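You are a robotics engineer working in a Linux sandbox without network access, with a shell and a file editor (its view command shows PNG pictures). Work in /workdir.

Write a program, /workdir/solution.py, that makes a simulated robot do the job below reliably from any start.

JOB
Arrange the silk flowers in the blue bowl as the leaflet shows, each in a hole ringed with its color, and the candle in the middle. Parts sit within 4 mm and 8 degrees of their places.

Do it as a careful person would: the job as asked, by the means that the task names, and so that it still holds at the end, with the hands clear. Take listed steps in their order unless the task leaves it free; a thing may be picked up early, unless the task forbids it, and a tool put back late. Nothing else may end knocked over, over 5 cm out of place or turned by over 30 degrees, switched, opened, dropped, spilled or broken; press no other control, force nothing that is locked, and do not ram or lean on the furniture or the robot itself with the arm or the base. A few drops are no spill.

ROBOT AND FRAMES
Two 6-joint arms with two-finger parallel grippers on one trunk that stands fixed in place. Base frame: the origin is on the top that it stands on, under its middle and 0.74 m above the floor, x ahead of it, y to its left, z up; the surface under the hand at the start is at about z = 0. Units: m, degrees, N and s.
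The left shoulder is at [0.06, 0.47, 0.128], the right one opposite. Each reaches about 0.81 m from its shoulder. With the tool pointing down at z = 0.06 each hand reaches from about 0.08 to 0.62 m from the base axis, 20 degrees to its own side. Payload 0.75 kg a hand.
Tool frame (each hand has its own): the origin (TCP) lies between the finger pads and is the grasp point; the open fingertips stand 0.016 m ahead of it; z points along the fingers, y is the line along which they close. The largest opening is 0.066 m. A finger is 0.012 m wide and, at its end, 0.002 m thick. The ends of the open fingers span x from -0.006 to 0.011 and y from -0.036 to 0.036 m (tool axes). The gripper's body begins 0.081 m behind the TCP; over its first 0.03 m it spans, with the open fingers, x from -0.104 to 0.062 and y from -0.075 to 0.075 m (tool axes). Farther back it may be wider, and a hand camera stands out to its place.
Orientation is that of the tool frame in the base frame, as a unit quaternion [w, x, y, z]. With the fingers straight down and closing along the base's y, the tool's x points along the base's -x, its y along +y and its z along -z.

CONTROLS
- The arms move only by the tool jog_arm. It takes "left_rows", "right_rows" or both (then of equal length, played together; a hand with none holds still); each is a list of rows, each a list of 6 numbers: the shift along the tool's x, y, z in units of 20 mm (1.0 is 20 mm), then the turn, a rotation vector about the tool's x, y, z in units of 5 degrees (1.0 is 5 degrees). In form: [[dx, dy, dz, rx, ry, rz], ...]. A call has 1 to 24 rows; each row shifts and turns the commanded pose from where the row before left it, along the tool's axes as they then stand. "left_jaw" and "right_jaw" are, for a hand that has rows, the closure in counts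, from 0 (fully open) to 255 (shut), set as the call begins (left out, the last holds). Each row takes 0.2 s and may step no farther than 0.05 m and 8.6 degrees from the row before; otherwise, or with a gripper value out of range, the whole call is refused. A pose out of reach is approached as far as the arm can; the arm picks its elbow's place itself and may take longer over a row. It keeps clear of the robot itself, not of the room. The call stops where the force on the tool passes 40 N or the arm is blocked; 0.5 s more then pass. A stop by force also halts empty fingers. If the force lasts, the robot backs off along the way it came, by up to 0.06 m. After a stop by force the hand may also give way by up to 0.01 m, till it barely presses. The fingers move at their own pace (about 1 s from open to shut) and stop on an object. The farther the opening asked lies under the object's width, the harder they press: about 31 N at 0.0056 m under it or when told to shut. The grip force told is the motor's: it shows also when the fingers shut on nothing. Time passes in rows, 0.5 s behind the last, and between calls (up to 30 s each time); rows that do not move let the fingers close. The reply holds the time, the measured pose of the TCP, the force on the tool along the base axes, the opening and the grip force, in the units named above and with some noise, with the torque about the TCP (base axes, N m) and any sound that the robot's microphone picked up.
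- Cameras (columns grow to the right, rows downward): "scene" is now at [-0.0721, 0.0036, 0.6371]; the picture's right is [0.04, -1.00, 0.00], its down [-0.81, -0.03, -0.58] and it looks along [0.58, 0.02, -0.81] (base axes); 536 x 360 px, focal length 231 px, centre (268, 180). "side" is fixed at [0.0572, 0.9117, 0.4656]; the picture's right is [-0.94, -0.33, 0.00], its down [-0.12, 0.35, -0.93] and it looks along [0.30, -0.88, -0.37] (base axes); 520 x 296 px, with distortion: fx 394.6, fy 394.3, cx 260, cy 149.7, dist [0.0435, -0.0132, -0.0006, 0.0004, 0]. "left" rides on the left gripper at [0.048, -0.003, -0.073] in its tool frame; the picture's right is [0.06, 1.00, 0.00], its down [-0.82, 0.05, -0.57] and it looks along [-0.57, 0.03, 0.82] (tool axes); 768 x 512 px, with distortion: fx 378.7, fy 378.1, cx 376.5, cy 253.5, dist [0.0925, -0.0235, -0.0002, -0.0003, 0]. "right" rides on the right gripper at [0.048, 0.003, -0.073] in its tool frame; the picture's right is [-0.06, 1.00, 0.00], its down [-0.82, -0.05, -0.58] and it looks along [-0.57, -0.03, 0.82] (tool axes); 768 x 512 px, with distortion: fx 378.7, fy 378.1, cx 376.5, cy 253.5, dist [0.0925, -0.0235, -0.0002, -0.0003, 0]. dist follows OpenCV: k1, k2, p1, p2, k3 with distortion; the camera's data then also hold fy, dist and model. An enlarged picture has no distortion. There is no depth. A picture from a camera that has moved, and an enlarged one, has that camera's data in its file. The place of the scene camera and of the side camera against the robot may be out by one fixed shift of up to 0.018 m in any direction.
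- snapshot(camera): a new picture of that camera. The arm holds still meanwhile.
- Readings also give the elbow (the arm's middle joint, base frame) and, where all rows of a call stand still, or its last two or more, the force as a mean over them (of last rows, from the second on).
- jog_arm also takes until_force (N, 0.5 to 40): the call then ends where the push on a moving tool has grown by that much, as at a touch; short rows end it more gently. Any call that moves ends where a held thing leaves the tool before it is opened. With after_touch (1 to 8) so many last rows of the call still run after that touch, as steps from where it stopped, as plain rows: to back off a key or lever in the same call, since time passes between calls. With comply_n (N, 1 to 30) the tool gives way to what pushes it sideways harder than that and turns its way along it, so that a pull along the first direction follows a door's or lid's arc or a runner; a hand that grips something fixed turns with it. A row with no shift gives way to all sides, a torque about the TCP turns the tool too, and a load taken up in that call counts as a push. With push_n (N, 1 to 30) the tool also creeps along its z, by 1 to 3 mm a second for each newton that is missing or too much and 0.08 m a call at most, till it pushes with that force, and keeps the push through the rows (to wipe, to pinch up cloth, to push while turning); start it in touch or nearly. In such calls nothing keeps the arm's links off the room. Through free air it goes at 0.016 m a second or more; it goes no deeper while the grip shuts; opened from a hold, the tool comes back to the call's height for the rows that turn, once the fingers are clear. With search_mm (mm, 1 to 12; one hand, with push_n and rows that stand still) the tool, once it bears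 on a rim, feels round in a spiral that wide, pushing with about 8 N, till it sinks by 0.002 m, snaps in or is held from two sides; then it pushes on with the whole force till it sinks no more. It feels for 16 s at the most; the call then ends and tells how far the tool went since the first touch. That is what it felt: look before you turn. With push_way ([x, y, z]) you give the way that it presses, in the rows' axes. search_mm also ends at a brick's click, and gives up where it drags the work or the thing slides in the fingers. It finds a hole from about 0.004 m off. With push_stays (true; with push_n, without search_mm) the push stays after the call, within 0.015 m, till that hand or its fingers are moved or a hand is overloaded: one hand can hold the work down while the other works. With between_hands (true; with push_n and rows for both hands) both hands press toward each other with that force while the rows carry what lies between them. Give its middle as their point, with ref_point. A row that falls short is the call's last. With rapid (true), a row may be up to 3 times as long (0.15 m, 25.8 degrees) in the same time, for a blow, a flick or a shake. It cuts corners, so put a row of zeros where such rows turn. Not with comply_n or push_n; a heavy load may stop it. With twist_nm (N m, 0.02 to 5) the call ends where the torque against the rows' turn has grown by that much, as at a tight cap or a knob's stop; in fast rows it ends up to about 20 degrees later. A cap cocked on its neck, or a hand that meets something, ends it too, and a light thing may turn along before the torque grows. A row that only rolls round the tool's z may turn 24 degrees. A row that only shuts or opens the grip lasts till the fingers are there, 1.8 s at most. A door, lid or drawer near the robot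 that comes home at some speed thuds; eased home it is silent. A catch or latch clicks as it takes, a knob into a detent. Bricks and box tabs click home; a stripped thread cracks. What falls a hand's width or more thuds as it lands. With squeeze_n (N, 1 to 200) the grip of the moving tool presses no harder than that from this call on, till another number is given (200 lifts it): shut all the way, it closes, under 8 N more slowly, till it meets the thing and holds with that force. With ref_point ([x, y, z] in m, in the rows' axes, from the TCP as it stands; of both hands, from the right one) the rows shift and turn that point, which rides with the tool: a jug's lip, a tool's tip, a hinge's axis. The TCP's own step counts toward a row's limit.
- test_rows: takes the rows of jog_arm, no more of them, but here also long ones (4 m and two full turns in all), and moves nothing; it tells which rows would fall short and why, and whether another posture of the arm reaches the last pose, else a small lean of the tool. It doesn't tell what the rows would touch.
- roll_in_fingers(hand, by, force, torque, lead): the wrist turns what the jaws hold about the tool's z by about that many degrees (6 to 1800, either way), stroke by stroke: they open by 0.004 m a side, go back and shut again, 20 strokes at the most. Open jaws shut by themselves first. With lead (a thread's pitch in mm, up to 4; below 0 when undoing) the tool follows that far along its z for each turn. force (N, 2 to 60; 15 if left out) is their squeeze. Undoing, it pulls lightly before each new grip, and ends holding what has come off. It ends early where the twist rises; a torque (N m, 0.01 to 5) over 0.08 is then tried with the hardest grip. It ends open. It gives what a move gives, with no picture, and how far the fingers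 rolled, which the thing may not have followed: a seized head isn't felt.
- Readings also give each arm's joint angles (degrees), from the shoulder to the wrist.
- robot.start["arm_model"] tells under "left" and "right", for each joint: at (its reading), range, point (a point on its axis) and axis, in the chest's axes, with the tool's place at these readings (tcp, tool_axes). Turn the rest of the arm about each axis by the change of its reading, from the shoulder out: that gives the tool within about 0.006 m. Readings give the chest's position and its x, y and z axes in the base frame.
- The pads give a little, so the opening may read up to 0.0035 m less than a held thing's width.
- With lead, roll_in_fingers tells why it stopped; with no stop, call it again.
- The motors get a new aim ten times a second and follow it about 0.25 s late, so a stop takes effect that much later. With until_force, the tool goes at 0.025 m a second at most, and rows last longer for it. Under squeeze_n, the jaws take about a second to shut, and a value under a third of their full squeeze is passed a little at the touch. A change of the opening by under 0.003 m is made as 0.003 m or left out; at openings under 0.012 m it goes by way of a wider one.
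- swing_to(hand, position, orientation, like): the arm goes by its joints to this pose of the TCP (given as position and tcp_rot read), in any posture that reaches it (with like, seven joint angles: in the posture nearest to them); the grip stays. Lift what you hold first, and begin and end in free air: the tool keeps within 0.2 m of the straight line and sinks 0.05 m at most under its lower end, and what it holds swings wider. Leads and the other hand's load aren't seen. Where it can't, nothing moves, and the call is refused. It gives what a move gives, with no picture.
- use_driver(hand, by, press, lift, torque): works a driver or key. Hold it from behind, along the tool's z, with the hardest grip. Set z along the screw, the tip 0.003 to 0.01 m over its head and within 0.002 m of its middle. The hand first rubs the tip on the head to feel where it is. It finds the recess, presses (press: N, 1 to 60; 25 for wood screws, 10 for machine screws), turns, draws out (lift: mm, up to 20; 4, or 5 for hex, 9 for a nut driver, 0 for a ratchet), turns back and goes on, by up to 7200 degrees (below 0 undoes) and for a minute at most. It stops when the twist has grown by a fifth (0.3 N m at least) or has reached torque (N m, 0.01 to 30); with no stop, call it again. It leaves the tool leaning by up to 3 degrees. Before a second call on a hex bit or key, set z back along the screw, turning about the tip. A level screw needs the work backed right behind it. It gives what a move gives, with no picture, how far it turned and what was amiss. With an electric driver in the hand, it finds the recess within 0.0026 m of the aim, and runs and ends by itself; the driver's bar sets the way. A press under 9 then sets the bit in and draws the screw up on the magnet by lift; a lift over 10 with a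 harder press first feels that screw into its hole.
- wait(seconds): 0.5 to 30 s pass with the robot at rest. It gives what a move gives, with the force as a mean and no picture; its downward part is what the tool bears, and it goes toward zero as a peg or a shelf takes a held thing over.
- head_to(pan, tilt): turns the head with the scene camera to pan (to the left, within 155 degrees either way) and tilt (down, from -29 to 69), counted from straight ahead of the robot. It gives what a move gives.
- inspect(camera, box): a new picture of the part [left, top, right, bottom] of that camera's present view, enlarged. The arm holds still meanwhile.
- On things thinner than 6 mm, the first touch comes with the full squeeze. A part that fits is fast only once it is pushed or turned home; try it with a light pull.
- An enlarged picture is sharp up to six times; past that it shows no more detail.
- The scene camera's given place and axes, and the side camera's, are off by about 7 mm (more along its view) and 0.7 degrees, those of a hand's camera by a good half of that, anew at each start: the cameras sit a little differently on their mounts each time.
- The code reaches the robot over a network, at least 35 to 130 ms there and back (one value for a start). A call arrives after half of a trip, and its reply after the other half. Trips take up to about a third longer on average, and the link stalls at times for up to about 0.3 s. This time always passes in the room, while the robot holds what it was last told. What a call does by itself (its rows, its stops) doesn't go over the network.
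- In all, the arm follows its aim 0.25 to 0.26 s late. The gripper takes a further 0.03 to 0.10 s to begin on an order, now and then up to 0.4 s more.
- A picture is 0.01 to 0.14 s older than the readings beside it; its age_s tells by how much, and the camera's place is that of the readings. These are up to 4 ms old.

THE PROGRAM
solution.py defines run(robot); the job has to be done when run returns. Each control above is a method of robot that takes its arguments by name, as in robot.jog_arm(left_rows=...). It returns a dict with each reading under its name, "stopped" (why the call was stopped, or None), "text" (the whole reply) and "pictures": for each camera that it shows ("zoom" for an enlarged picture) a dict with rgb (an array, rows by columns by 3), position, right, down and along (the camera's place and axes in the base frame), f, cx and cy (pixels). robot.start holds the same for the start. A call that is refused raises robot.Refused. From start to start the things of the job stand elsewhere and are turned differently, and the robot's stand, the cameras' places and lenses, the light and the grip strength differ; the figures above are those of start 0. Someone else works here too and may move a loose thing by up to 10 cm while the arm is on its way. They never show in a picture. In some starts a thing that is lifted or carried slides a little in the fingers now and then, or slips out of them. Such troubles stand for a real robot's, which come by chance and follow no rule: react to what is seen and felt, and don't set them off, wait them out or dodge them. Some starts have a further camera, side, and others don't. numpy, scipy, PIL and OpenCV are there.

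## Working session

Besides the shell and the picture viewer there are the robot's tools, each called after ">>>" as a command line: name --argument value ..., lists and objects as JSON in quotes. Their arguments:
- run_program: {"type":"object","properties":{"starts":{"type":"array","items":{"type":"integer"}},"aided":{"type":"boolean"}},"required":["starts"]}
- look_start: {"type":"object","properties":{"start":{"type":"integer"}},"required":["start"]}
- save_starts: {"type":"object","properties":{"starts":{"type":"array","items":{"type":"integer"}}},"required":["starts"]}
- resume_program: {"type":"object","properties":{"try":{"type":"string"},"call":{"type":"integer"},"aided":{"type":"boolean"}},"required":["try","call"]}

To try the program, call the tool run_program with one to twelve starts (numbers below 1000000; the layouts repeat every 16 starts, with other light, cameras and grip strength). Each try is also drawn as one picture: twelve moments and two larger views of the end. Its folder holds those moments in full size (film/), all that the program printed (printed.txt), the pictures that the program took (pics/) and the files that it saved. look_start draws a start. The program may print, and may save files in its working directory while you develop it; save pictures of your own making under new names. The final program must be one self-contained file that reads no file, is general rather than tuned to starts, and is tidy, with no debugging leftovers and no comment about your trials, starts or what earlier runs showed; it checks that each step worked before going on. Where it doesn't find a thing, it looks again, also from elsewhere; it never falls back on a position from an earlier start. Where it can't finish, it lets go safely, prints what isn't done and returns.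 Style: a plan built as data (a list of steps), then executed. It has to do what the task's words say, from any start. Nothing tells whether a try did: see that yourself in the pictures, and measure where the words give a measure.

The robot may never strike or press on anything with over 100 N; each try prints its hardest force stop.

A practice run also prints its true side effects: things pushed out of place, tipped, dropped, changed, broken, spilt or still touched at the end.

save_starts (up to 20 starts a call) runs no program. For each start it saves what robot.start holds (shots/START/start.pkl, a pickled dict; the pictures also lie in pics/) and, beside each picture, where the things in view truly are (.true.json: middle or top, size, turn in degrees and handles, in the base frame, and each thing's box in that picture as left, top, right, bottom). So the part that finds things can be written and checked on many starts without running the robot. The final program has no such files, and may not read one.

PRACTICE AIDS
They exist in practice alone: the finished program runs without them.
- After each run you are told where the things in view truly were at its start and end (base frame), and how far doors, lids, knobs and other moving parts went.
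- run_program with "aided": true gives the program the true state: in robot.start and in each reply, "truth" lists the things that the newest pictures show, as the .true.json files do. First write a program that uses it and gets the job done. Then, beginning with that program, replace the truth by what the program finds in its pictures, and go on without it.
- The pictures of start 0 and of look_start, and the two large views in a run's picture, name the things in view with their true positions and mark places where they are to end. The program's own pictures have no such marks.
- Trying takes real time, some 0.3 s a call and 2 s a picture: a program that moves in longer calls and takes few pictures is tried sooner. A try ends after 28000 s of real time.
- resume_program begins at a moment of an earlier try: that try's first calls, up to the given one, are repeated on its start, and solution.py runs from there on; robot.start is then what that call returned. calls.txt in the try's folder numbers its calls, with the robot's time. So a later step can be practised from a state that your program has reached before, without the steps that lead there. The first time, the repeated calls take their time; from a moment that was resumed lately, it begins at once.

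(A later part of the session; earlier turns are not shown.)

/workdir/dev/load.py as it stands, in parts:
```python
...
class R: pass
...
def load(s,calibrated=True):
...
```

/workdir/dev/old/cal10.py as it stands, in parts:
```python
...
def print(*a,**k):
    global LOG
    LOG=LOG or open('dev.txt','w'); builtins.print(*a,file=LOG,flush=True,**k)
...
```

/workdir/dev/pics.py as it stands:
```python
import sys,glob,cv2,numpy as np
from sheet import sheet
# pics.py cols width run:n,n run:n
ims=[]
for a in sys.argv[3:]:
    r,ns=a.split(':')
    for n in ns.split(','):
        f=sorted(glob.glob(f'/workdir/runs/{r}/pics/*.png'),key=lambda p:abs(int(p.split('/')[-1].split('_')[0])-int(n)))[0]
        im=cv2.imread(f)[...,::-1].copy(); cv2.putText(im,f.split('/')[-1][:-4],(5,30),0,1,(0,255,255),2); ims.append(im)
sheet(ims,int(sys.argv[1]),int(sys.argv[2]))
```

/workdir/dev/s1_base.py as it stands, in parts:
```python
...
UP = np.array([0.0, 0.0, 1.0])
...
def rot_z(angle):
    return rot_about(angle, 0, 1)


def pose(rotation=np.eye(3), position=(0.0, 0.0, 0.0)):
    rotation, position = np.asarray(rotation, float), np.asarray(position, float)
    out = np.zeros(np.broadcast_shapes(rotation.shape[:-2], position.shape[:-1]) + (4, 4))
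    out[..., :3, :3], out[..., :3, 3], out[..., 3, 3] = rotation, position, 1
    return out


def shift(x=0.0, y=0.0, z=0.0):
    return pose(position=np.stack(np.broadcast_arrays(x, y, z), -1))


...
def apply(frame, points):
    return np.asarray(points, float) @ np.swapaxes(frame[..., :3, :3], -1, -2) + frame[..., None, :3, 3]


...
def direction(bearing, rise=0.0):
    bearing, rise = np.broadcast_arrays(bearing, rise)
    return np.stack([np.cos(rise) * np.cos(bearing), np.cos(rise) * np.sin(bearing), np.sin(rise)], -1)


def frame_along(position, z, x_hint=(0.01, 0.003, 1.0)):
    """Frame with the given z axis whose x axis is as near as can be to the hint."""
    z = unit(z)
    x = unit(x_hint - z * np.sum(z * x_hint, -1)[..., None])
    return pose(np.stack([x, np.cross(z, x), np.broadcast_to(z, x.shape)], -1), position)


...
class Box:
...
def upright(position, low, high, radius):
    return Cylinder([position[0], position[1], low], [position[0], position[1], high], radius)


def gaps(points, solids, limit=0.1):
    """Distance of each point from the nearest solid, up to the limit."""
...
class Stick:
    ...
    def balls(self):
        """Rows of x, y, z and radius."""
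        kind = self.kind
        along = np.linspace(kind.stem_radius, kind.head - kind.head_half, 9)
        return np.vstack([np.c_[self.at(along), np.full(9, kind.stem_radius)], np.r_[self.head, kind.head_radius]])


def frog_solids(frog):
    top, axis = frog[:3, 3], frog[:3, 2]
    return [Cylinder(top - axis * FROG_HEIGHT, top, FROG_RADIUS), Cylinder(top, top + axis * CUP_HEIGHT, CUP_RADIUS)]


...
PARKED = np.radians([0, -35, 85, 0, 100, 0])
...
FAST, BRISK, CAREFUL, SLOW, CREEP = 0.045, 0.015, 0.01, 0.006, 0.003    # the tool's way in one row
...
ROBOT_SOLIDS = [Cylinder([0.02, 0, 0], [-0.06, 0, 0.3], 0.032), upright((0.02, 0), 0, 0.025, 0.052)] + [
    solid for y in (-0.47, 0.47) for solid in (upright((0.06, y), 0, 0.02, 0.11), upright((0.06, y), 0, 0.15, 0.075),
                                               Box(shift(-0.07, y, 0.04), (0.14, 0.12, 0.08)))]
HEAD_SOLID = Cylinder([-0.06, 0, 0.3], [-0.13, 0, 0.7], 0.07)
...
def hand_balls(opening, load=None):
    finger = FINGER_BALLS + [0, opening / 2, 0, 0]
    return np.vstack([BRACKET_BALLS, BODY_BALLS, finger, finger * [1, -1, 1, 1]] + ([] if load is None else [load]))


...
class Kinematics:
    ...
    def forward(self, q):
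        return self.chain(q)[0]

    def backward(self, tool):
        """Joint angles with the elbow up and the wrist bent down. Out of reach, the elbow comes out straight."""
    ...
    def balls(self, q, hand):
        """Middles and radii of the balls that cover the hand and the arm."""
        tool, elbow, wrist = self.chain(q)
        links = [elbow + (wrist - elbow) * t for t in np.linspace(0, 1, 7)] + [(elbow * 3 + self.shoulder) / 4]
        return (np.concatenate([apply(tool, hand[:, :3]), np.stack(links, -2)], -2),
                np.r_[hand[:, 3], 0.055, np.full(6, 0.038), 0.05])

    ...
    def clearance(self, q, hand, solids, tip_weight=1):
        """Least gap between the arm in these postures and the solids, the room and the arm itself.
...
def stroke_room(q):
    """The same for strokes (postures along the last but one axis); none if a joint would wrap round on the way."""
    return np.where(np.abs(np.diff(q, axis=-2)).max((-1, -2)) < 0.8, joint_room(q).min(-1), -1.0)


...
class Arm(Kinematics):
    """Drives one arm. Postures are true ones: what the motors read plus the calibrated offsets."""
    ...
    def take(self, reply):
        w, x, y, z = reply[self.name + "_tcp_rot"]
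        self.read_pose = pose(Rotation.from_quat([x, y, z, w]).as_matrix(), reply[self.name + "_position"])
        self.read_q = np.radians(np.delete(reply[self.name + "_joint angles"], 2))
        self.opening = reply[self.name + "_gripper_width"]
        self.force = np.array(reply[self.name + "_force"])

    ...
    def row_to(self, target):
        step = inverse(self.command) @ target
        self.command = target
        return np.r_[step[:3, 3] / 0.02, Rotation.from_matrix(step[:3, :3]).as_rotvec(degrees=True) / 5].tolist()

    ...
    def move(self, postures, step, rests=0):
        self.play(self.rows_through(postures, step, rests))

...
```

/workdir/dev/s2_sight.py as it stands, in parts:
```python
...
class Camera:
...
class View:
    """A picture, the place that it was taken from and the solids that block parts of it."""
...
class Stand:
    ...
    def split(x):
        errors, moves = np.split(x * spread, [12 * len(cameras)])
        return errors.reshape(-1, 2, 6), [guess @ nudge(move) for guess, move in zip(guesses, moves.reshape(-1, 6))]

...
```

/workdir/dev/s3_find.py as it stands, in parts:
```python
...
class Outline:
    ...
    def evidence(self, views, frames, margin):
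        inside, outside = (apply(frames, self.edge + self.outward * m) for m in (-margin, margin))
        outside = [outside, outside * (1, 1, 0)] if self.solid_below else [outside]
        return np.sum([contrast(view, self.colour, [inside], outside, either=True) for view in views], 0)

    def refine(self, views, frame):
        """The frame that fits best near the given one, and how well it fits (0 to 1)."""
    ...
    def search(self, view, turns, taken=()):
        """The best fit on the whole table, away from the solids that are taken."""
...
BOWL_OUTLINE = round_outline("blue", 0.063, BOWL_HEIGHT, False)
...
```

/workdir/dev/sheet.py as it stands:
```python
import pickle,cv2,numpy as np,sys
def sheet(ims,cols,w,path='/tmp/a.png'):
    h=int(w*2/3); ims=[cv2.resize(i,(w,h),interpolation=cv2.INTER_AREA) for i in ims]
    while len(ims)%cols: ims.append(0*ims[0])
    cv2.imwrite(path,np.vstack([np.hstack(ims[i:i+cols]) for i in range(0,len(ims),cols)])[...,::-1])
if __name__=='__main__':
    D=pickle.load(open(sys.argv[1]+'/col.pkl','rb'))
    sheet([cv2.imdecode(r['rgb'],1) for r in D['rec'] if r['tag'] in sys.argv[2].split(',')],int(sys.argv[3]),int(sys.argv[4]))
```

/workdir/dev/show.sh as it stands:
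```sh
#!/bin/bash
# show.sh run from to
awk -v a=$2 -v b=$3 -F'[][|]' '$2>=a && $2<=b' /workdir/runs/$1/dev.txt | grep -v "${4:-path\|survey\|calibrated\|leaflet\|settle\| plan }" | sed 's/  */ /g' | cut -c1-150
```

>>> run_program --starts '[37]' --aided true

```text
start 37: the program ran to its end; ended at 24 s after 10 calls; force stops 0; side effects: none; picture: runs/019_start37/film.png
truly, at the start (base frame, m): footed bowl middle [0.378, 0.119, 0.036], turned 95.0 degrees; flower frog middle [0.149, 0.276, 0.027], turned -115.0 degrees; white silk chrysanthemum middle [0.515, -0.152, 0.016], turned -108.0 degrees; red silk rose middle [0.222, -0.534, 0.014], turned -163.0 degrees; white silk chrysanthemum middle [0.373, 0.536, 0.016], turned -4.0 degrees; red silk rose middle [0.323, -0.403, 0.016], turned -70.0 degrees; white silk chrysanthemum middle [0.542, 0.342, 0.052], turned -46.0 degrees; red silk rose middle [0.188, -0.017, 0.013], turned 74.0 degrees; yellow silk tulip middle [0.416, -0.383, 0.011], turned 83.0 degrees; yellow silk tulip middle [0.306, -0.043, 0.011], turned -141.0 degrees; yellow silk tulip middle [0.362, -0.461, 0.011], turned -91.0 degrees; taper candle middle [0.406, 0.464, 0.102], turned -70.0 degrees; stem holder middle [0.363, -0.258, 0.018], turned -84.0 degrees; stem holder middle [0.228, -0.222, 0.018], turned -96.0 degrees; stem holder middle [0.429, 0.4, 0.018], turned -70.0 degrees; centerpiece leaflet middle [0.64, 0.133, 0.133], turned -84.0 degrees
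truly, at the end (base frame, m): footed bowl middle [0.378, 0.119, 0.036], turned 95.0 degrees; flower frog middle [0.149, 0.276, 0.027], turned -115.0 degrees; white silk chrysanthemum middle [0.515, -0.152, 0.016], turned -108.0 degrees; red silk rose middle [0.222, -0.534, 0.014], turned -163.0 degrees; white silk chrysanthemum middle [0.373, 0.536, 0.016], turned -4.0 degrees; red silk rose middle [0.323, -0.403, 0.016], turned -70.0 degrees; white silk chrysanthemum middle [0.542, 0.342, 0.052], turned -46.0 degrees; red silk rose middle [0.188, -0.017, 0.013], turned 74.0 degrees; yellow silk tulip middle [0.416, -0.383, 0.011], turned 83.0 degrees; yellow silk tulip middle [0.306, -0.043, 0.011], turned -141.0 degrees; yellow silk tulip middle [0.362, -0.461, 0.011], turned -91.0 degrees; taper candle middle [0.406, 0.464, 0.102], turned -70.0 degrees; stem holder middle [0.429, 0.4, 0.018], turned -70.0 degrees; centerpiece leaflet middle [0.64, 0.133, 0.133], turned -84.0 degrees
[ 17.93 -17.59 140.19 -13.54  75.67  93.44] [[-0.37  0.91 -0.21  0.23]
 [ 0.91  0.29 -0.31 -0.46]
 [-0.22 -0.31 -0.93  0.09]
 [ 0.    0.    0.    1.  ]]
parked vs command [ 1.68 -4.    2.23] [-1.16 -0.12  0.59] joints [ -4.9 -36.   86.    3.6  99.5  -3.1]
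pre vs command [ 1.79 -1.29 -2.06] [-0.92  0.89  0.01] joints [ 18.  -18.1 140.4 -12.7  75.5  92.9]
TEST {'stopped': None, 'text': "right hand would fall short: row 9, 10 (row 9: the arm would meet the robot's body; short by 0.004 m and 0.0 degrees; no clear posture reaches the last pose from here; it does with the tool turned by [-6.0, 14.0, -3.0] degrees about the base axes)", 'right hand would fall short': "row 9, 10 (row 9: the arm would meet the robot's body; short by 0.004 m and 0.0 degrees; no clear posture reaches the last pose from here; it does with the tool turned by [-6.0, 14.0, -3.0] degrees about the base axes)"}
REPLY None ['time_s: 9.2', "right joints allow a turn about the tool's z of: [80.0, -260.0]"]
down vs command [ 2.8   1.67 -2.77] [-1.13  0.97 -0.24] joints [ 16.3 -15.4 144.6 -13.7  68.3  92.9]
REPLY None ['time_s: 10.5', "right hand out of reach, approached as far as the arm can: row 4 (row 4: the arm would meet the robot's body; short by 0.005 m and 0.0 degrees)", "right joints allow a turn about the tool's z of: [0.0, 0.0]"]
down vs command [  3.32   3.26 -13.18] [-0.99  0.95 -0.51] joints [ 15.2 -12.9 147.1 -14.7  63.3  93.1]
pre vs command [ 0.93 -1.28 -5.93] [0.08 0.83 0.05] joints [ 18.  -18.7 139.1 -12.5  77.3  92.5]
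parked vs command [-4.15 -1.05 -3.74] [-1.11  0.35  0.86] joints [ -3.2 -34.4  82.8   2.8 101.4  -1.5]
swung vs command [-0.07 -1.1   2.41] [-0.14  0.57 -0.08] joints [ -0.7 -34.5  84.9   0.4 100.3  -0.6]
away vs command [0.76 1.03 0.66] [ 0.68  0.3  -0.02] joints [ 18.  -45.9 139.8 -13.2  75.8  93.3]
parked vs command [3.55 2.28 3.97] [-0.01  0.78  0.08] joints [  0.8 -34.6  85.9  -0.4 100.1   0.8]
```

```bash
cd /workdir/dev; cat > /tmp/exp.py <<'E'

def log(*a): pass
import pickle, re
def run(robot):
    arms = [Arm(robot, n) for n in ("left", "right")]
    for arm in arms:
        arm.move([PARKED], FAST)
        P = arm.forward(PARKED)
        x, y, z, w = Rotation.from_matrix(P[:3, :3]).as_quat()
        arm.take(robot.swing_to(hand=arm.name, position=P[:3, 3].tolist(), orientation=[w, x, y, z]))
        arm.command = P
    rng = np.random.default_rng(int(abs(robot.start['left_position'][0]) * 1e4))
    out = []
    hand = hand_balls(0.066)
    while len(out) < 500:
        arm = arms[rng.integers(2)]
        centre = arm.shoulder * (1, 1, 0) if rng.random() < 0.6 else np.array([0.0, 0, 0])
        b = rng.uniform(-1.7, 1.7)
        out_way = direction(b)
        p = centre + out_way * rng.uniform(0.05, 0.14) + UP * rng.uniform(0.02, 0.2) ** 1
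        if rng.random() < 0.5: p[2] = 0.025
        tool = frame_along(p, -direction(rng.uniform(0, 6.3), np.radians(rng.uniform(10, 90))), (1, 0, 0)) @ pose(rot_z(rng.uniform(0, 6.3)))
        tools = pose(position=np.outer(np.linspace(0.16, 0, 21), out_way)) @ tool
        q = arm.backward(tools)
        if stroke_room(q) < 3 or arm.clearance(q[0], hand, ROBOT_SOLIDS + [HEAD_SOLID], 10) < 0.03: continue
        up = arm.backward(shift(z=0.1) @ tools[0])
        saved = arm.command
        rows = [arm.row_to(t) for t in arm.forward(np.array([(PARKED * 2 + q[0]) / 3, (PARKED + 2 * q[0]) / 3]))] + [arm.row_to(t) for t in tools]
        arm.command = saved
        try: text = robot.test_rows(**{arm.name + '_rows': rows})['text']
        except robot.Refused as e: text = 'REFUSED ' + str(e)
        out.append((arm.name, q, text))
    pickle.dump(out, open('probe.pkl', 'wb'))
E
cat s1_base.py s2_sight.py /tmp/exp.py > ../solution.py
```

```text
(no output)
```

>>> run_program --starts '[37,44]' --aided true

```text
start 37: the program ran to its end; ended at 31 s after 504 calls; force stops 0; side effects: none; picture: runs/020_start37/film.png
truly, at the start (base frame, m): footed bowl middle [0.378, 0.119, 0.036], turned 95.0 degrees; flower frog middle [0.149, 0.276, 0.027], turned -115.0 degrees; white silk chrysanthemum middle [0.515, -0.152, 0.016], turned -108.0 degrees; red silk rose middle [0.222, -0.534, 0.014], turned -163.0 degrees; white silk chrysanthemum middle [0.373, 0.536, 0.016], turned -4.0 degrees; red silk rose middle [0.323, -0.403, 0.016], turned -70.0 degrees; white silk chrysanthemum middle [0.542, 0.342, 0.052], turned -46.0 degrees; red silk rose middle [0.188, -0.017, 0.013], turned 74.0 degrees; yellow silk tulip middle [0.416, -0.383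, 0.011], turned 83.0 degrees; yellow silk tulip middle [0.306, -0.043, 0.011], turned -141.0 degrees; yellow silk tulip middle [0.362, -0.461, 0.011], turned -91.0 degrees; taper candle middle [0.406, 0.464, 0.102], turned -70.0 degrees; stem holder middle [0.363, -0.258, 0.018], turned -84.0 degrees; stem holder middle [0.228, -0.222, 0.018], turned -96.0 degrees; stem holder middle [0.429, 0.4, 0.018], turned -70.0 degrees; centerpiece leaflet middle [0.64, 0.133, 0.133], turned -84.0 degrees
truly, at the end (base frame, m): footed bowl middle [0.378, 0.119, 0.036], turned 95.0 degrees; flower frog middle [0.149, 0.276, 0.027], turned -115.0 degrees; white silk chrysanthemum middle [0.515, -0.152, 0.016], turned -108.0 degrees; red silk rose middle [0.222, -0.534, 0.014], turned -163.0 degrees; white silk chrysanthemum middle [0.373, 0.536, 0.016], turned -4.0 degrees; red silk rose middle [0.323, -0.403, 0.016], turned -70.0 degrees; white silk chrysanthemum middle [0.542, 0.342, 0.052], turned -46.0 degrees; red silk rose middle [0.188, -0.017, 0.013], turned 74.0 degrees; yellow silk tulip middle [0.416, -0.383, 0.011], turned 83.0 degrees; yellow silk tulip middle [0.306, -0.043, 0.011], turned -141.0 degrees; yellow silk tulip middle [0.362, -0.461, 0.011], turned -91.0 degrees; taper candle middle [0.406, 0.464, 0.102], turned -70.0 degrees; stem holder middle [0.429, 0.4, 0.018], turned -70.0 degrees

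start 44: the program ran to its end; ended at 31 s after 504 calls; force stops 0; side effects: none; picture: runs/020_start44/film.png
truly, at the start (base frame, m): footed bowl middle [0.244, -0.073, 0.036], turned -161.0 degrees; flower frog middle [0.168, 0.201, 0.027], turned 118.0 degrees; white silk chrysanthemum middle [0.467, -0.165, 0.016], turned -143.0 degrees; red silk rose middle [0.292, -0.559, 0.013], turned 82.0 degrees; white silk chrysanthemum middle [0.461, 0.224, 0.016], turned 94.0 degrees; red silk rose middle [0.072, -0.296, 0.013], turned 1.0 degrees; white silk chrysanthemum middle [0.365, 0.09, 0.016], turned -108.0 degrees; red silk rose middle [0.461, -0.265, 0.013], turned -132.0 degrees; yellow silk tulip middle [0.432, -0.447, 0.011], turned -37.0 degrees; yellow silk tulip middle [0.389, -0.095, 0.011], turned -73.0 degrees; yellow silk tulip middle [0.669, -0.519, 0.011], turned -153.0 degrees; taper candle middle [0.38, 0.318, 0.102], turned -90.0 degrees; stem holder middle [0.37, -0.33, 0.018], turned -90.0 degrees; stem holder middle [0.26, -0.33, 0.018], turned -90.0 degrees; stem holder middle [0.38, 0.25, 0.018], turned -90.0 degrees
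truly, at the end (base frame, m): footed bowl middle [0.244, -0.073, 0.036], turned -161.0 degrees; flower frog middle [0.168, 0.201, 0.027], turned 118.0 degrees; white silk chrysanthemum middle [0.467, -0.165, 0.016], turned -143.0 degrees; red silk rose middle [0.292, -0.559, 0.013], turned 82.0 degrees; white silk chrysanthemum middle [0.461, 0.224, 0.016], turned 94.0 degrees; red silk rose middle [0.072, -0.296, 0.013], turned 1.0 degrees; white silk chrysanthemum middle [0.365, 0.09, 0.016], turned -108.0 degrees; red silk rose middle [0.461, -0.265, 0.013], turned -132.0 degrees; yellow silk tulip middle [0.432, -0.447, 0.011], turned -37.0 degrees; yellow silk tulip middle [0.389, -0.095, 0.011], turned -73.0 degrees; yellow silk tulip middle [0.669, -0.519, 0.011], turned -153.0 degrees; taper candle middle [0.38, 0.318, 0.102], turned -90.0 degrees; stem holder middle [0.26, -0.33, 0.018], turned -90.0 degrees; stem holder middle [0.37, -0.33, 0.018], turned -90.0 degrees
```

```bash
cd /workdir/dev; cat > tprobe.py <<'E'
from load import *
import re,collections
out=sum((pickle.load(open(f'../runs/020_start{s}/probe.pkl','rb')) for s in (37,44)),[])
why=collections.Counter(); rec=[]
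hand=hand_balls(0.066)
for name,q,text in out:
    m=re.search(r'\(row (\d+): ([^;]*);',text)
    why[(m.group(2) if m else text[:40])]+=1
    n=int(m.group(1))-3 if m else 21
    if n<1: continue
    rec.append((name,q,n,m.group(2) if m else None))
print(why,len(rec))
pickle.dump(rec,open('/tmp/rec.pkl','wb'))
for part,solids in (('base',ROBOT_SOLIDS[2:]),('trunk',ROBOT_SOLIDS[:2]+[HEAD_SOLID])):
    rows=[]
    for name,q,n,w in rec:
        if w is None or 'body' not in w: continue
        K=Kinematics(name); mid,rad=K.balls(q[n],hand); mid,rad=mid[:-8],rad[:-8]
        isbase=abs(K.forward(q[n])[1,3])>0.25
        if isbase!=(part=='base'): continue
        g=gaps(mid,solids,0.3)-rad; i=g.argmin()
        rows.append((g[i]*1000,i,mid[i,2]*1000))
    rows=np.array(rows); print(part,len(rows),np.percentile(rows[:,0],[0,10,25,50,75,90,97,100]))
    print(rows[np.argsort(-rows[:,0])[:14]].round(0).tolist())
E
python tprobe.py
```

```text
Counter({"the arm would meet the robot's body": 537, 'every row is in reach': 463}) 1000
base 376 [-34.1 -17.3  -4.2   7.9  18.   24.6  30.9  39.3]
[[39.0, 19.0, 74.0], [37.0, 18.0, 67.0], [35.0, 19.0, 61.0], [35.0, 35.0, 76.0], [35.0, 31.0, 94.0], [35.0, 18.0, 56.0], [33.0, 35.0, 102.0], [33.0, 35.0, 62.0], [32.0, 35.0, 63.0], [31.0, 18.0, 87.0], [31.0, 18.0, 85.0], [31.0, 42.0, 93.0], [31.0, 46.0, 151.0], [31.0, 14.0, 80.0]]
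trunk 161 [-40.3 -22.6 -18.2 -12.5  -7.3  -2.3   3.5  23.4]
[[23.0, 17.0, 251.0], [14.0, 9.0, 118.0], [9.0, 0.0, 68.0], [6.0, 40.0, 57.0], [5.0, 35.0, 32.0], [3.0, 41.0, 32.0], [2.0, 17.0, 199.0], [1.0, 17.0, 175.0], [1.0, 8.0, 107.0], [0.0, 17.0, 154.0], [0.0, 1.0, 105.0], [0.0, 14.0, 117.0], [-0.0, 8.0, 167.0], [-1.0, 19.0, 95.0]]
```

```bash
cd /workdir/dev; cat > tprobe2.py <<'E'
from load import *
from scipy.optimize import differential_evolution, minimize
rec=pickle.load(open('/tmp/rec.pkl','rb'))
T=[];P=[]
for name,q,n,w in rec:
    K=Kinematics(name); t=K.forward(q)
    if abs(t[-1,1,3])<0.25: continue
    t=shift(*-(K.shoulder*(1,1,0)))@t
    if w: T.append((t[n],t[n-1]))
    else: P.append(t[-1])
T=np.array(T);P=np.array(P); print(len(T),len(P))
hand=hand_balls(0.066)
def f_cyl(x,t):
    r,h,r2,h2,a,b=x
    mid=apply(t,hand[:,:3]); rad=hand[:,3]+np.where(np.arange(len(hand))<18,a,b)
    return (gaps(mid,[upright((0,0),-0.1,h,r),upright((0,0),-0.1,h2,r2)],0.3)-rad).min(-1)
def f_box(x,t):
    lx,ly,h,cx,a,b=x
    mid=apply(t,hand[:,:3]); rad=hand[:,3]+np.where(np.arange(len(hand))<18,a,b)
    return (gaps(mid,[Box(shift(cx,0,0),(2*lx,2*ly,2*h))],0.3)-rad).min(-1)
def f_caps(x,t):
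    r,h,z0,r0,z1,r1,z2,r2=x
    mid=apply(t,[(0,0,z0),(0,0,z1),(0,0,z2)]); 
    return (gaps(mid,[upright((0,0),-0.1,h,r)],0.3)-[r0,r1,r2]).min(-1)
for f,b in ((f_cyl,[(0.03,0.13),(0.05,0.25),(0.05,0.15),(0,0.1),(-0.04,0.04),(-0.02,0.04)]),(f_box,[(0.03,0.2),(0.03,0.15),(0.02,0.25),(-0.1,0.03),(-0.04,0.04),(-0.02,0.04)]),(f_caps,[(0.03,0.13),(0.05,0.25),(-0.04,0.02),(0,0.06),(-0.1,-0.03),(0,0.09),(-0.2,-0.08),(0,0.09)])):
    loss=lambda x: np.mean(np.abs((f(x,T[:,0])+f(x,T[:,1]))/2))+np.mean(np.maximum(-f(x,P),0))
    r=differential_evolution(loss,b,maxiter=25,popsize=8,seed=0,polish=False)
    e=(f(r.x,T[:,0])+f(r.x,T[:,1]))/2*1000
    print(f.__name__,r.x*1000,r.fun*1000,np.percentile(e,[0,5,25,50,75,95,100]))
E
time python tprobe2.py
```

```text
376 205
f_cyl [ 30.3 129.2  86.5  66.8  25.   27.5] 5.392035712762812 [-15.8 -10.5  -3.7   0.1   3.9  11.9  25.1]
f_box [ 86.2 103.3 116.4  28.1 -19.5 -18.9] 9.476699332089272 [-17.1 -10.1  -4.    2.3  10.1  28.2  66.3]
f_caps [  85.6   93.5  -33.5   59.1  -89.1   89.7 -106.6   46.1] 12.447766126279365 [-41.8 -23.8  -7.6   0.8   9.1  23.4  62.3]
real	0m16.727s
user	0m14.668s
sys	0m2.256s
```

```bash
cd /workdir/runs; grep "survey\|leaflet\|close rose\|SETBACK" 017_start45/dev.txt | grep -v "chrys\|candl\|tulip" | sed 's/  */ /g' | cut -c1-220; cd ../dev; cat tsticks.py; python - <<'E'
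import pickle
D=pickle.load(open('../data/col13.pkl','rb'))
for t in D['truth']: print(t['name'],t['centre'],t['yaw'],t['tilt'],t['size'])
E
```

```text
[7|8|11s] leaflet [0.4901 0.0833] 0.8386898529835236 holders [array([ 0.2924, -0.2207]), array([0.3809, 0.336 ]), array([ 0.4003, -0.2146])]
[13|20|11s] survey rose mid [ 0.129 -0.192 0.013] axis [0.42 0.89 0.18] fit [0.94 0.93 1. ] score 57
[13|20|11s] survey rose mid [0.222 0.049 0.013] axis [-0.57 -0.8 0.17] fit [0.93 0.85 1. ] score 38
[48|58|90s] leaflet [0.486 0.0892] 0.8216300377478967 holders [array([ 0.287 , -0.2182]), array([0.3766, 0.3468]), array([ 0.3955, -0.2112])]
[54|70|90s] survey rose mid [ 0.122 -0.189 0.013] axis [0.43 0.89 0.16] fit [0.95 0.96 1. ] score 58
[54|70|90s] survey rose mid [ 0.29 -0.188 0.068] axis [-0.01 0.01 1. ] fit [0.23 0. 1. ] score 43
[54|70|90s] survey rose mid [0.216 0.056 0.013] axis [-0.57 -0.8 0.16] fit [0.96 0.93 1. ] score 31
[59|75|107s] SETBACK Setback("the bowl's recess is not to be seen") 
[63|80|113s] leaflet [0.4861 0.0892] 0.9999634180313501 holders [array([ 0.2864, -0.218 ]), array([0.377 , 0.3469]), array([ 0.3961, -0.2121])]
[69|92|113s] survey rose mid [ 0.121 -0.189 0.013] axis [0.41 0.89 0.17] fit [0.94 0.94 1. ] score 58
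[69|92|113s] survey rose mid [ 0.29 -0.188 0.068] axis [-0.01 0.01 1. ] fit [0.28 0. 1. ] score 44
[69|92|113s] survey rose mid [0.195 0.048 0.051] axis [-0.11 -0.67 -0.73] fit [0.75 0.93 1. ] score 26
[96|120|164s] SETBACK Setback('the frog does not sit flat in the bowl') 
[102|128|171s] leaflet [0.4861 0.089 ] 0.9989703251765325 holders [array([ 0.2869, -0.2184]), array([0.3769, 0.3469]), array([ 0.3955, -0.2115])]
[108|140|171s] survey rose mid [ 0.122 -0.189 0.013] axis [0.43 0.89 0.16] fit [0.95 0.96 1. ] score 58
[108|140|171s] survey rose mid [ 0.29 -0.188 0.068] axis [-0.01 0.01 1. ] fit [0.24 0. 1. ] score 43
[108|140|171s] survey rose mid [0.195 0.048 0.051] axis [-0.11 -0.68 -0.73] fit [0.73 0.94 1. ] score 26
[169|205|300s] leaflet [0.4866 0.0896] 0.9998387067745893 holders [array([ 0.2869, -0.2165]), array([0.3776, 0.347 ]), array([ 0.3966, -0.2109])]
[192|234|338s] survey rose mid [ 0.121 -0.187 0.015] axis [0.4 0.89 0.2 ] fit [0.91 0.86 0.96] score 111
[192|234|338s] survey rose mid [0.216 0.056 0.014] axis [-0.58 -0.8 0.16] fit [0.83 0.86 0.97] score 46
[307|358|559s] close rose mid [ 0.12 -0.188 0.015] axis [0.41 0.89 0.19] fit [0.99 1. 1. ] score 59 ERR [-4.2 -0.1 1.6] dtilt 0.1
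[345|399|632s] close rose mid [0.215 0.06 0.018] axis [-0.62 -0.75 0.23] fit [1. 0.99 1. ] score 58 ERR [-4.4 -0.1 4.6] dtilt -2.4
[379|436|700s] SETBACK Setback('no loose red rose is in sight') 
[386|444|712s] leaflet [0.4866 0.0897] 0.9331723726712741 holders [array([ 0.2868, -0.2173]), array([0.3776, 0.3477]), array([ 0.3957, -0.2109])]
[409|473|742s] SETBACK Setback('no loose red rose is in sight') 
[413|478|755s] leaflet [0.4865 0.0899] 0.9333331768329327 holders [array([ 0.2868, -0.2166]), array([0.3773, 0.3469]), array([ 0.396 , -0.2111])]
[437|508|794s] SETBACK Setback('no loose red rose is in sight') 
[441|513|806s] leaflet [0.4866 0.0899] 0.933313712095603 holders [array([ 0.2867, -0.2171]), array([0.3777, 0.3471]), array([ 0.3956, -0.211 ])]
[465|543|847s] survey rose mid [ 0.289 -0.187 0.068] axis [-0.04 0.02 1. ] fit [0.23 0. 1. ] score 44
[469|547|859s] SETBACK Setback('the red rose is not where it was seen') 
[473|552|865s] leaflet [0.4865 0.0898] 0.9332468081743289 holders [array([ 0.2871, -0.2185]), array([0.3776, 0.3473]), array([ 0.3962, -0.2111])]
[500|585|915s] SETBACK Setback('no loose red rose is in sight') 
[504|590|925s] leaflet [0.4865 0.0898] 0.9333213414901342 holders [array([ 0.2869, -0.217 ]), array([0.3771, 0.3468]), array([ 0.3954, -0.2112])]
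[529|621|965s] SETBACK Setback('no loose red rose is in sight') 
exec(open('/workdir/dev/load.py').read())
np.set_printoptions(precision=2)
def match(D,st):
    c=st.at(st.kind.length/2); t=min([t for t in D['truth'] if st.kind.name.split()[-1] in t['name']],key=lambda t:norm(t['centre']-c))
    return t,(c-t['centre'])*1000,np.degrees(np.arccos(st.axis[2]))-t['tilt']
if __name__=='__main__':
  tags=sys.argv[1].split(','); OUT={}
  for s in map(int,sys.argv[2:]):
    D,V,tb,c=load(s); V=[v for v in V if v.tag in tags]; t0=time.time()
    if tb.leaflet is None: tb.leaflet=LEAFLET_OUTLINE.search(load(s)[1][0],np.arange(-40,41,4),ROBOT_SOLIDS)[0]
    for v in V: v.blockers+=tb.fixed_solids()
    line=f'{s}'; OUT[s]=[]
    for k in KINDS:
        F=find_sticks(V,k,tb,1 if k is CANDLE else 3); line+=f' |{k.name[0]}{len(F)}'; ids=set(); OUT[s]+=[(k.name,f.tip,f.axis) for f in F]
        for st in F:
            t,e,dt=match(D,st); bad=norm(e)>15 or abs(dt)>6 or id(t) in ids; ids.add(id(t))
            line+=f" {norm(e):.0f}" + (f"!!{e.round()} dt{dt:.0f} sc{st.score:.0f} fit{st.fit} at{st.head}" if bad else f"/{st.fit[[0,2]].min():.1f}")
    print(line,f'{time.time()-t0:.0f}s',flush=True)
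    pickle.dump(OUT[s],open(f'../data/sticks{s}.pkl','wb'))
footed bowl [0.362, 0.079, 0.036] 2.0 0 [0.166, 0.166, 0.071]
flower frog [0.241, 0.252, 0.027] 94.0 0 [0.111, 0.111, 0.054]
white silk chrysanthemum [0.501, -0.203, 0.016] -131.0 78 [0.049, 0.05, 0.119]
red silk rose [0.219, 0.06, 0.013] 154.0 79 [0.049, 0.05, 0.12]
white silk chrysanthemum [0.372, 0.558, 0.016] 5.0 78 [0.049, 0.05, 0.119]
red silk rose [0.289, -0.182, 0.067] 63.0 0 [0.049, 0.05, 0.12]
white silk chrysanthemum [0.251, 0.41, 0.016] 88.0 78 [0.049, 0.05, 0.119]
red silk rose [0.124, -0.188, 0.013] -14.0 79 [0.049, 0.05, 0.12]
yellow silk tulip [0.388, -0.043, 0.011] -40.0 85 [0.036, 0.034, 0.179]
yellow silk tulip [0.351, -0.4, 0.011] 131.0 85 [0.036, 0.034, 0.179]
yellow silk tulip [0.415, -0.423, 0.016] -117.0 91 [0.036, 0.034, 0.179]
taper candle [0.364, 0.412, 0.102] -76.0 0 [0.02, 0.02, 0.19]
stem holder [0.291, -0.217, 0.018] -87.0 0 [0.272, 0.064, 0.035]
stem holder [0.4, -0.211, 0.018] -87.0 0 [0.204, 0.064, 0.035]
stem holder [0.38, 0.346, 0.018] -76.0 0 [0.204, 0.064, 0.035]
centerpiece leaflet [0.585, 0.086, 0.133] -93.0 0 [0.42, 0.193, 0.265]
```

```bash
cd /workdir/runs; grep -H "bowl under frog" 017_*/dev.txt | sed 's/  */ /g' | cut -c1-100; cd ../dev; python pics.py 3 400 017_start32:85 017_start34:85 017_start37:84 017_start44:84 017_start45:110 017_start46:84
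```

```text
017_start32/dev.txt:[69|86|116s] bowl under frog 1.6968801021575928 10.4
017_start32/dev.txt:[106|131|181s] bowl under frog 1.6420502662658691 10.4
017_start32/dev.txt:[143|176|243s] bowl under frog 1.7644034624099731 10.4
017_start32/dev.txt:[182|223|318s] bowl under frog 1.6915180683135986 10.4
017_start32/dev.txt:[220|269|392s] bowl under frog 1.7239474058151245 10.4
017_start32/dev.txt:[256|313|453s] bowl under frog 1.5354042053222656 10.4
017_start34/dev.txt:[72|89|135s] bowl under frog 8.012996673583984 9.75
017_start34/dev.txt:[117|142|208s] bowl under frog 5.513781547546387 7.800000000000001
017_start34/dev.txt:[186|226|319s] bowl under frog 8.117927551269531 10.4
017_start37/dev.txt:[69|86|122s] bowl under frog 10.170123100280762 10.4
017_start44/dev.txt:[68|85|113s] bowl under frog 5.863772392272949 9.75
017_start44/dev.txt:[114|139|195s] bowl under frog 2.613213062286377 5.2
017_start44/dev.txt:[157|190|265s] bowl under frog 5.607452869415283 9.75
017_start44/dev.txt:[200|241|335s] bowl under frog 2.924783706665039 5.2
017_start45/dev.txt:[84|108|148s] bowl under frog 9.025179862976074 9.75
017_start45/dev.txt:[119|152|198s] bowl under frog 8.946613311767578 9.75
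017_start46/dev.txt:[69|86|127s] bowl under frog 9.073122024536133 10.4
```

View /tmp/a.png

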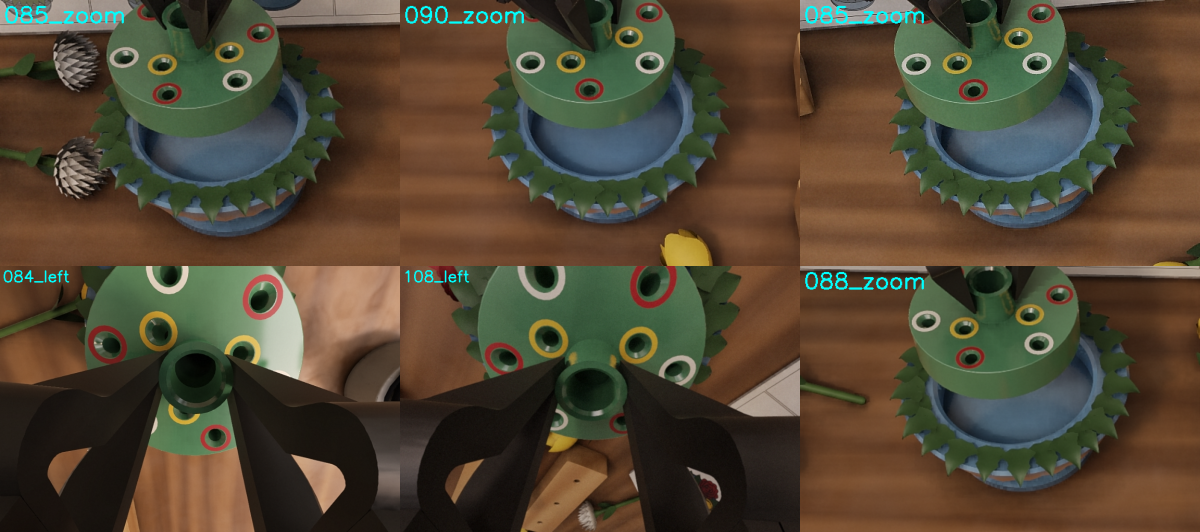

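```bash
cd /workdir/dev; cat > tbowl.py <<'E'
from load import *
import glob
np.set_printoptions(precision=2)
def view_of(run,n,cam):
    f=glob.glob(f'../runs/{run}/pics/{n:03d}_*.png')[0]
    j=json.load(open(f[:-4]+'.json')); j['rgb']=cv2.imread(f)[...,::-1].copy(); return View(cam,j,[])
def head_cam(run):
    f=sorted(glob.glob(f'../runs/{run}/pics/*_scene.png'))[0]
    j=json.load(open(f[:-4]+'.json')); j['rgb']=cv2.imread(f)[...,::-1].copy()
    r=R(); r.start=dict(pictures=dict(scene=j)); return Camera(r,'scene'),View(Camera(r,'scene'),j,[])
if __name__=='__main__':
  for run,n in (('017_start32',85),('017_start34',90),('017_start37',85),('017_start44',86),('017_start45',109),('017_start46',88)):
    fs=[int(p.split('/')[-1][:3]) for p in glob.glob(f'../runs/{run}/pics/*_zoom.png')]; n=min(fs,key=lambda k:abs(k-n))
    cam,ov=head_cam(run)
    ovs=sorted(p for p in glob.glob(f'../runs/{run}/pics/*_scene.png') if int(p.split('/')[-1][:3])<n)
    ov=view_of(run,int(ovs[-1].split('/')[-1][:3]),cam)
    b,fit=BOWL_OUTLINE.search(ov,[0],ROBOT_SOLIDS)
    v=view_of(run,n,cam); v.blockers=frog_solids(b@shift(z=0.162))
    out=[]
    for d in (0,0.01,0.02,0.04):
        b2,f2=BOWL_OUTLINE.refine([v],b@shift(0,d)); out.append((((b2-b@shift(0,d))[:2,3]*1000).round(0),round(f2,2),round(float(np.divide(*BOWL_OUTLINE.evidence([v],b@shift(0,d),0.007))),2)))
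    print(run,n,round(fit,2),out)
E
python tbowl.py
```

```text
017_start32 85 0.81 [(array([-2.,  0.]), np.float64(0.72), 0.66), (array([-2., -9.]), np.float64(0.8), 0.2), (array([ -3., -19.]), np.float64(0.83), -0.03), (array([ -3., -39.]), np.float64(0.81), -0.3)]
017_start34 90 0.87 [(array([-2.,  1.]), np.float64(0.9), 0.89), (array([-2., -9.]), np.float64(0.9), 0.3), (array([ -2., -19.]), np.float64(0.9), 0.05), (array([ -2., -39.]), np.float64(0.9), -0.21)]
017_start37 85 0.84 [(array([-2., -0.]), np.float64(0.89), 0.79), (array([ -3., -10.]), np.float64(0.89), 0.21), (array([ -4., -20.]), np.float64(0.89), 0.12), (array([ -4., -41.]), np.float64(0.79), -0.25)]
017_start44 83 0.88 [(array([-1.,  0.]), np.float64(0.78), 0.78), (array([ -3., -11.]), np.float64(0.84), 0.2), (array([ -4., -20.]), np.float64(0.84), -0.04), (array([ -5., -41.]), np.float64(0.74), -0.33)]
017_start45 102 0.85 [(array([-3.,  1.]), np.float64(0.89), 0.74), (array([-4., -9.]), np.float64(0.89), 0.25), (array([ -5., -18.]), np.float64(0.84), -0.12), (array([ -7., -39.]), np.float64(0.87), -0.21)]
017_start46 88 0.83 [(array([-2.,  1.]), np.float64(0.89), 0.81), (array([-1., -9.]), np.float64(0.89), 0.21), (array([ -0., -19.]), np.float64(0.88), -0.06), (array([  1., -39.]), np.float64(0.88), -0.29)]
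```

```bash
cd /workdir/dev; ./show.sh 017_start34 73 81 | cut -c1-140; ./show.sh 017_start44 69 77| cut -c1-140; ./show.sh 017_start44 158 165| cut -c1-140;  ./show.sh 017_start34 187 198| cut -c1-140; grep -B6 -A3 "frog down" ../runs/014_start1/dev.txt | sed 's/  */ /g' | cut -c1-140
```

```text
[73|90|135s] frog by hand 5 [ 2.2 -0.4 -0.4] 1.8
[74|91|138s] approach [ 3.7 4.4 -15. ] [-0.38 1.51 0.07 -0.63 0.34 0.18] lag [ 0.25 -1.62 0.29 0.33 -0.44 -0.38] way [ 0. -1.8 6.7 2. -6.5 -
[75|92|139s] approach [-2.4 -1.6 -4.3] [ 0.29 0.66 -0.35 0.02 0.39 -0.12] lag [ 0.04 -2.08 0.53 0.31 -0.71 -0.3 ] way [ 0. -1.8 6.7 2. -6.5 
[76|93|140s] approach [-2.2 -1.9 0.6] [ 0.28 -0.17 0.21 0.1 -0.31 -0.19] lag [-0.1 -1.99 0.43 0.26 -0.55 -0.2 ] way [ 0. -1.8 6.7 2. -6.5 -1
[77|94|140s] frog by hand 5 [-0.1 -0.4 -0.1] 0.4
[78|95|142s] advance -27 [-3.425 0.6842 -2.2993] [ 4.1 -5.1 -5.6]
[79|96|143s] advance -20 [-2.9896 0.7287 -4.8571] [ 2.5 -4.5 -6.1]
[80|97|145s] advance -12 [ -1.2207 0.8388 -10.2689] [ 1.8 -1.8 -6.2]
[80|97|145s] frog down [-0.7 -1.4 22.3] True [ 1.8 -1.8 -6.2]
[80|97|145s] SETBACK Setback('the frog does not come to rest in the bowl') 
[80|97|145s] STEP put the frog into the bowl 1
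[69|86|113s] frog by hand 5 [-0.4 0.6 -0.5] 2.6
[70|87|116s] approach [ -2.3 1.5 -20. ] [ 0.17 1.98 -0.04 -0.08 0.67 -0.34] lag [-0.32 -2.38 0.12 1.2 -0.47 -0.32] way [ 0. -1.8 7.2 2. -6.9
[71|88|117s] approach [-1.5 0.6 -3.2] [ 0.24 0.27 0.02 -0.37 0.27 -0.03] lag [-0.49 -2.57 0.11 1.45 -0.66 -0.3 ] way [ 0. -1.8 7.2 2. -6.9 -
[72|89|118s] approach [-1.8 -0.5 -0.3] [ 0.2 -0.22 0.47 -0.05 -0.46 0.19] lag [-0.59 -2.46 -0.13 1.48 -0.43 -0.4 ] way [ 0. -1.8 7.2 2. -6.9
[73|90|118s] frog by hand 5 [0.3 0.5 0.2] 1.6
[74|91|120s] advance -27 [ 3.3148 -1.0296 -0.1245] [ 1.9 -7.9 -6.3]
[75|92|121s] advance -20 [ 3.3984 0.2752 -3.9792] [ 2.2 -5.8 -4.6]
[76|93|123s] advance -12 [ 1.0399 0.0107 -6.9776] [-0.2 -3.6 -5.5]
[76|93|123s] frog down [ 1. -0. 19.] True [-0.2 -3.6 -5.5]
[76|93|123s] SETBACK Setback('the frog does not come to rest in the bowl') 
[76|93|123s] STEP put the frog into the bowl 1
[158|191|265s] frog by hand 6 [-1.3 -0.7 -0.4] 1.1
[159|192|267s] approach [ -0.8 1.9 -15.9] [ 0.21 1.05 0.93 -0.61 -0.25 -0.09] lag [-0.45 -2.22 -0.82 1.73 0.24 -0.3 ] way [ 0. -1.8 8.7 2. -
[160|193|268s] approach [-3. -0.2 -0.5] [ 0.24 -0.09 0.26 0.13 0. 0.15] lag [-0.62 -2.15 -1. 1.64 0.24 -0.4 ] way [ 0. -1.8 8.7 2. -7.6 -1.8
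[161|194|269s] approach [-3.1 -0.9 1. ] [ 0.24 -0.16 0.13 0.26 -0.08 -0.26] lag [-0.74 -2.07 -1.06 1.51 0.28 -0.27] way [ 0. -1.8 8.7 2. -7.
[162|195|269s] frog by hand 6 [0.2 0.5 0.1] 0.4
[163|196|271s] advance -27 [-1.1799 0.1695 -4.5556] [ 2.2 -6.4 -5.8]
[164|197|272s] advance -20 [-0.717 0.5558 -7.9414] [ 1.6 -2.9 -5.2]
[164|197|272s] frog down [-0.4 -1. 28. ] True [ 1.6 -2.9 -5.2]
[164|197|272s] SETBACK Setback('the frog does not come to rest in the bowl') 
[164|197|272s] STEP put the frog into the bowl 3
[187|227|319s] frog by hand 4 [ 0. 0.1 -0.5] 1.5
[188|228|322s] approach [ 0.7 1.7 -16.5] [ 0.21 1.52 0.28 -1.05 -0.05 0.1 ] lag [-0.2 -1.57 0. 0.96 -0. -0.09] way [ 0. -1.8 7.1 2. -6.7 -1.
[189|229|323s] approach [-2. -1.2 0.1] [ 0.26 -0.07 0.11 -0. -0.08 0.21] lag [-0.38 -1.52 -0.07 0.96 0.05 -0.24] way [ 0. -1.8 7.1 2. -6.7 -
[190|230|324s] approach [-1.3 -1.5 0.1] [ 0.21 0.26 -0.48 -0.03 0.34 0.28] lag [-0.49 -1.65 0.17 0.97 -0.12 -0.37] way [ 0. -1.8 7.1 2. -6.7
[191|231|324s] frog by hand 4 [0.1 0.2 0.1] 0.1
[192|232|326s] advance -27 [-1.3725 0.4673 -2.2192] [ 4.3 -5.4 -5.4]
[193|233|327s] advance -20 [-0.8619 0.3198 -2.9349] [ 3.7 -5.2 -5.7]
[194|234|329s] advance -12 [-0.4113 0.3587 -4.2429] [ 3.6 -5.2 -6.6]
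[195|235|330s] advance -4 [-0.5992 0.0981 -5.2646] [ 2.1 -2.7 -5.2]
[196|236|332s] advance 2 [-0.8059 0.1391 -7.9531] [-0.4 0.4 -5.7]
[196|236|332s] frog down [-0.6 -0.6 6. ] True [-0.4 0.4 -5.7]
[68] settle 4 0.9 [-0.01 0.02 -0.12 -0.06 -0.01 0.23] lag [-0.16 -0.11 0.01 0.65 -0.04 -0.7 ] way [ 0. 1.8 4.9 0. -6.7 -0. ]
[69] frog by hand 5 [-0.7 -0.1 0.2] 1.3
[70] settle 0 0.9 [ 0.17 0.07 -0.13 -0.11 0.01 0.08] lag [-0.16 -0.11 0.01 0.65 -0.04 -0.7 ] way [ 0. 1.8 4.9 0. -6.7 -0.2]
[71] settle 1 1.1 [-0.03 -0.02 -0.11 0.24 0.23 -0.32] lag [-0.33 -0.17 0.14 0.76 -0.05 -0.78] way [ 0. 1.8 4.9 0. -6.7 -0.2]
[72] settle 2 0.9 [-0.03 -0.19 0.35 -0.09 -0.33 0.37] lag [-0.3 -0.16 0.25 0.52 -0.28 -0.46] way [ 0. 1.8 4.9 0. -6.7 -0.2]
[73] frog by hand 5 [-0.1 -0.2 -0.1] 0.5
[74] frog down [-0.3 -1.3 0.9] [-3. 5. 16.3]
[77] frog by hand 7 [-0.9 -0.2 0.9] 0.3
[77] path left 0.035 1
[78] STEP calibrate on the frog in the bowl and find the flowers 0
```

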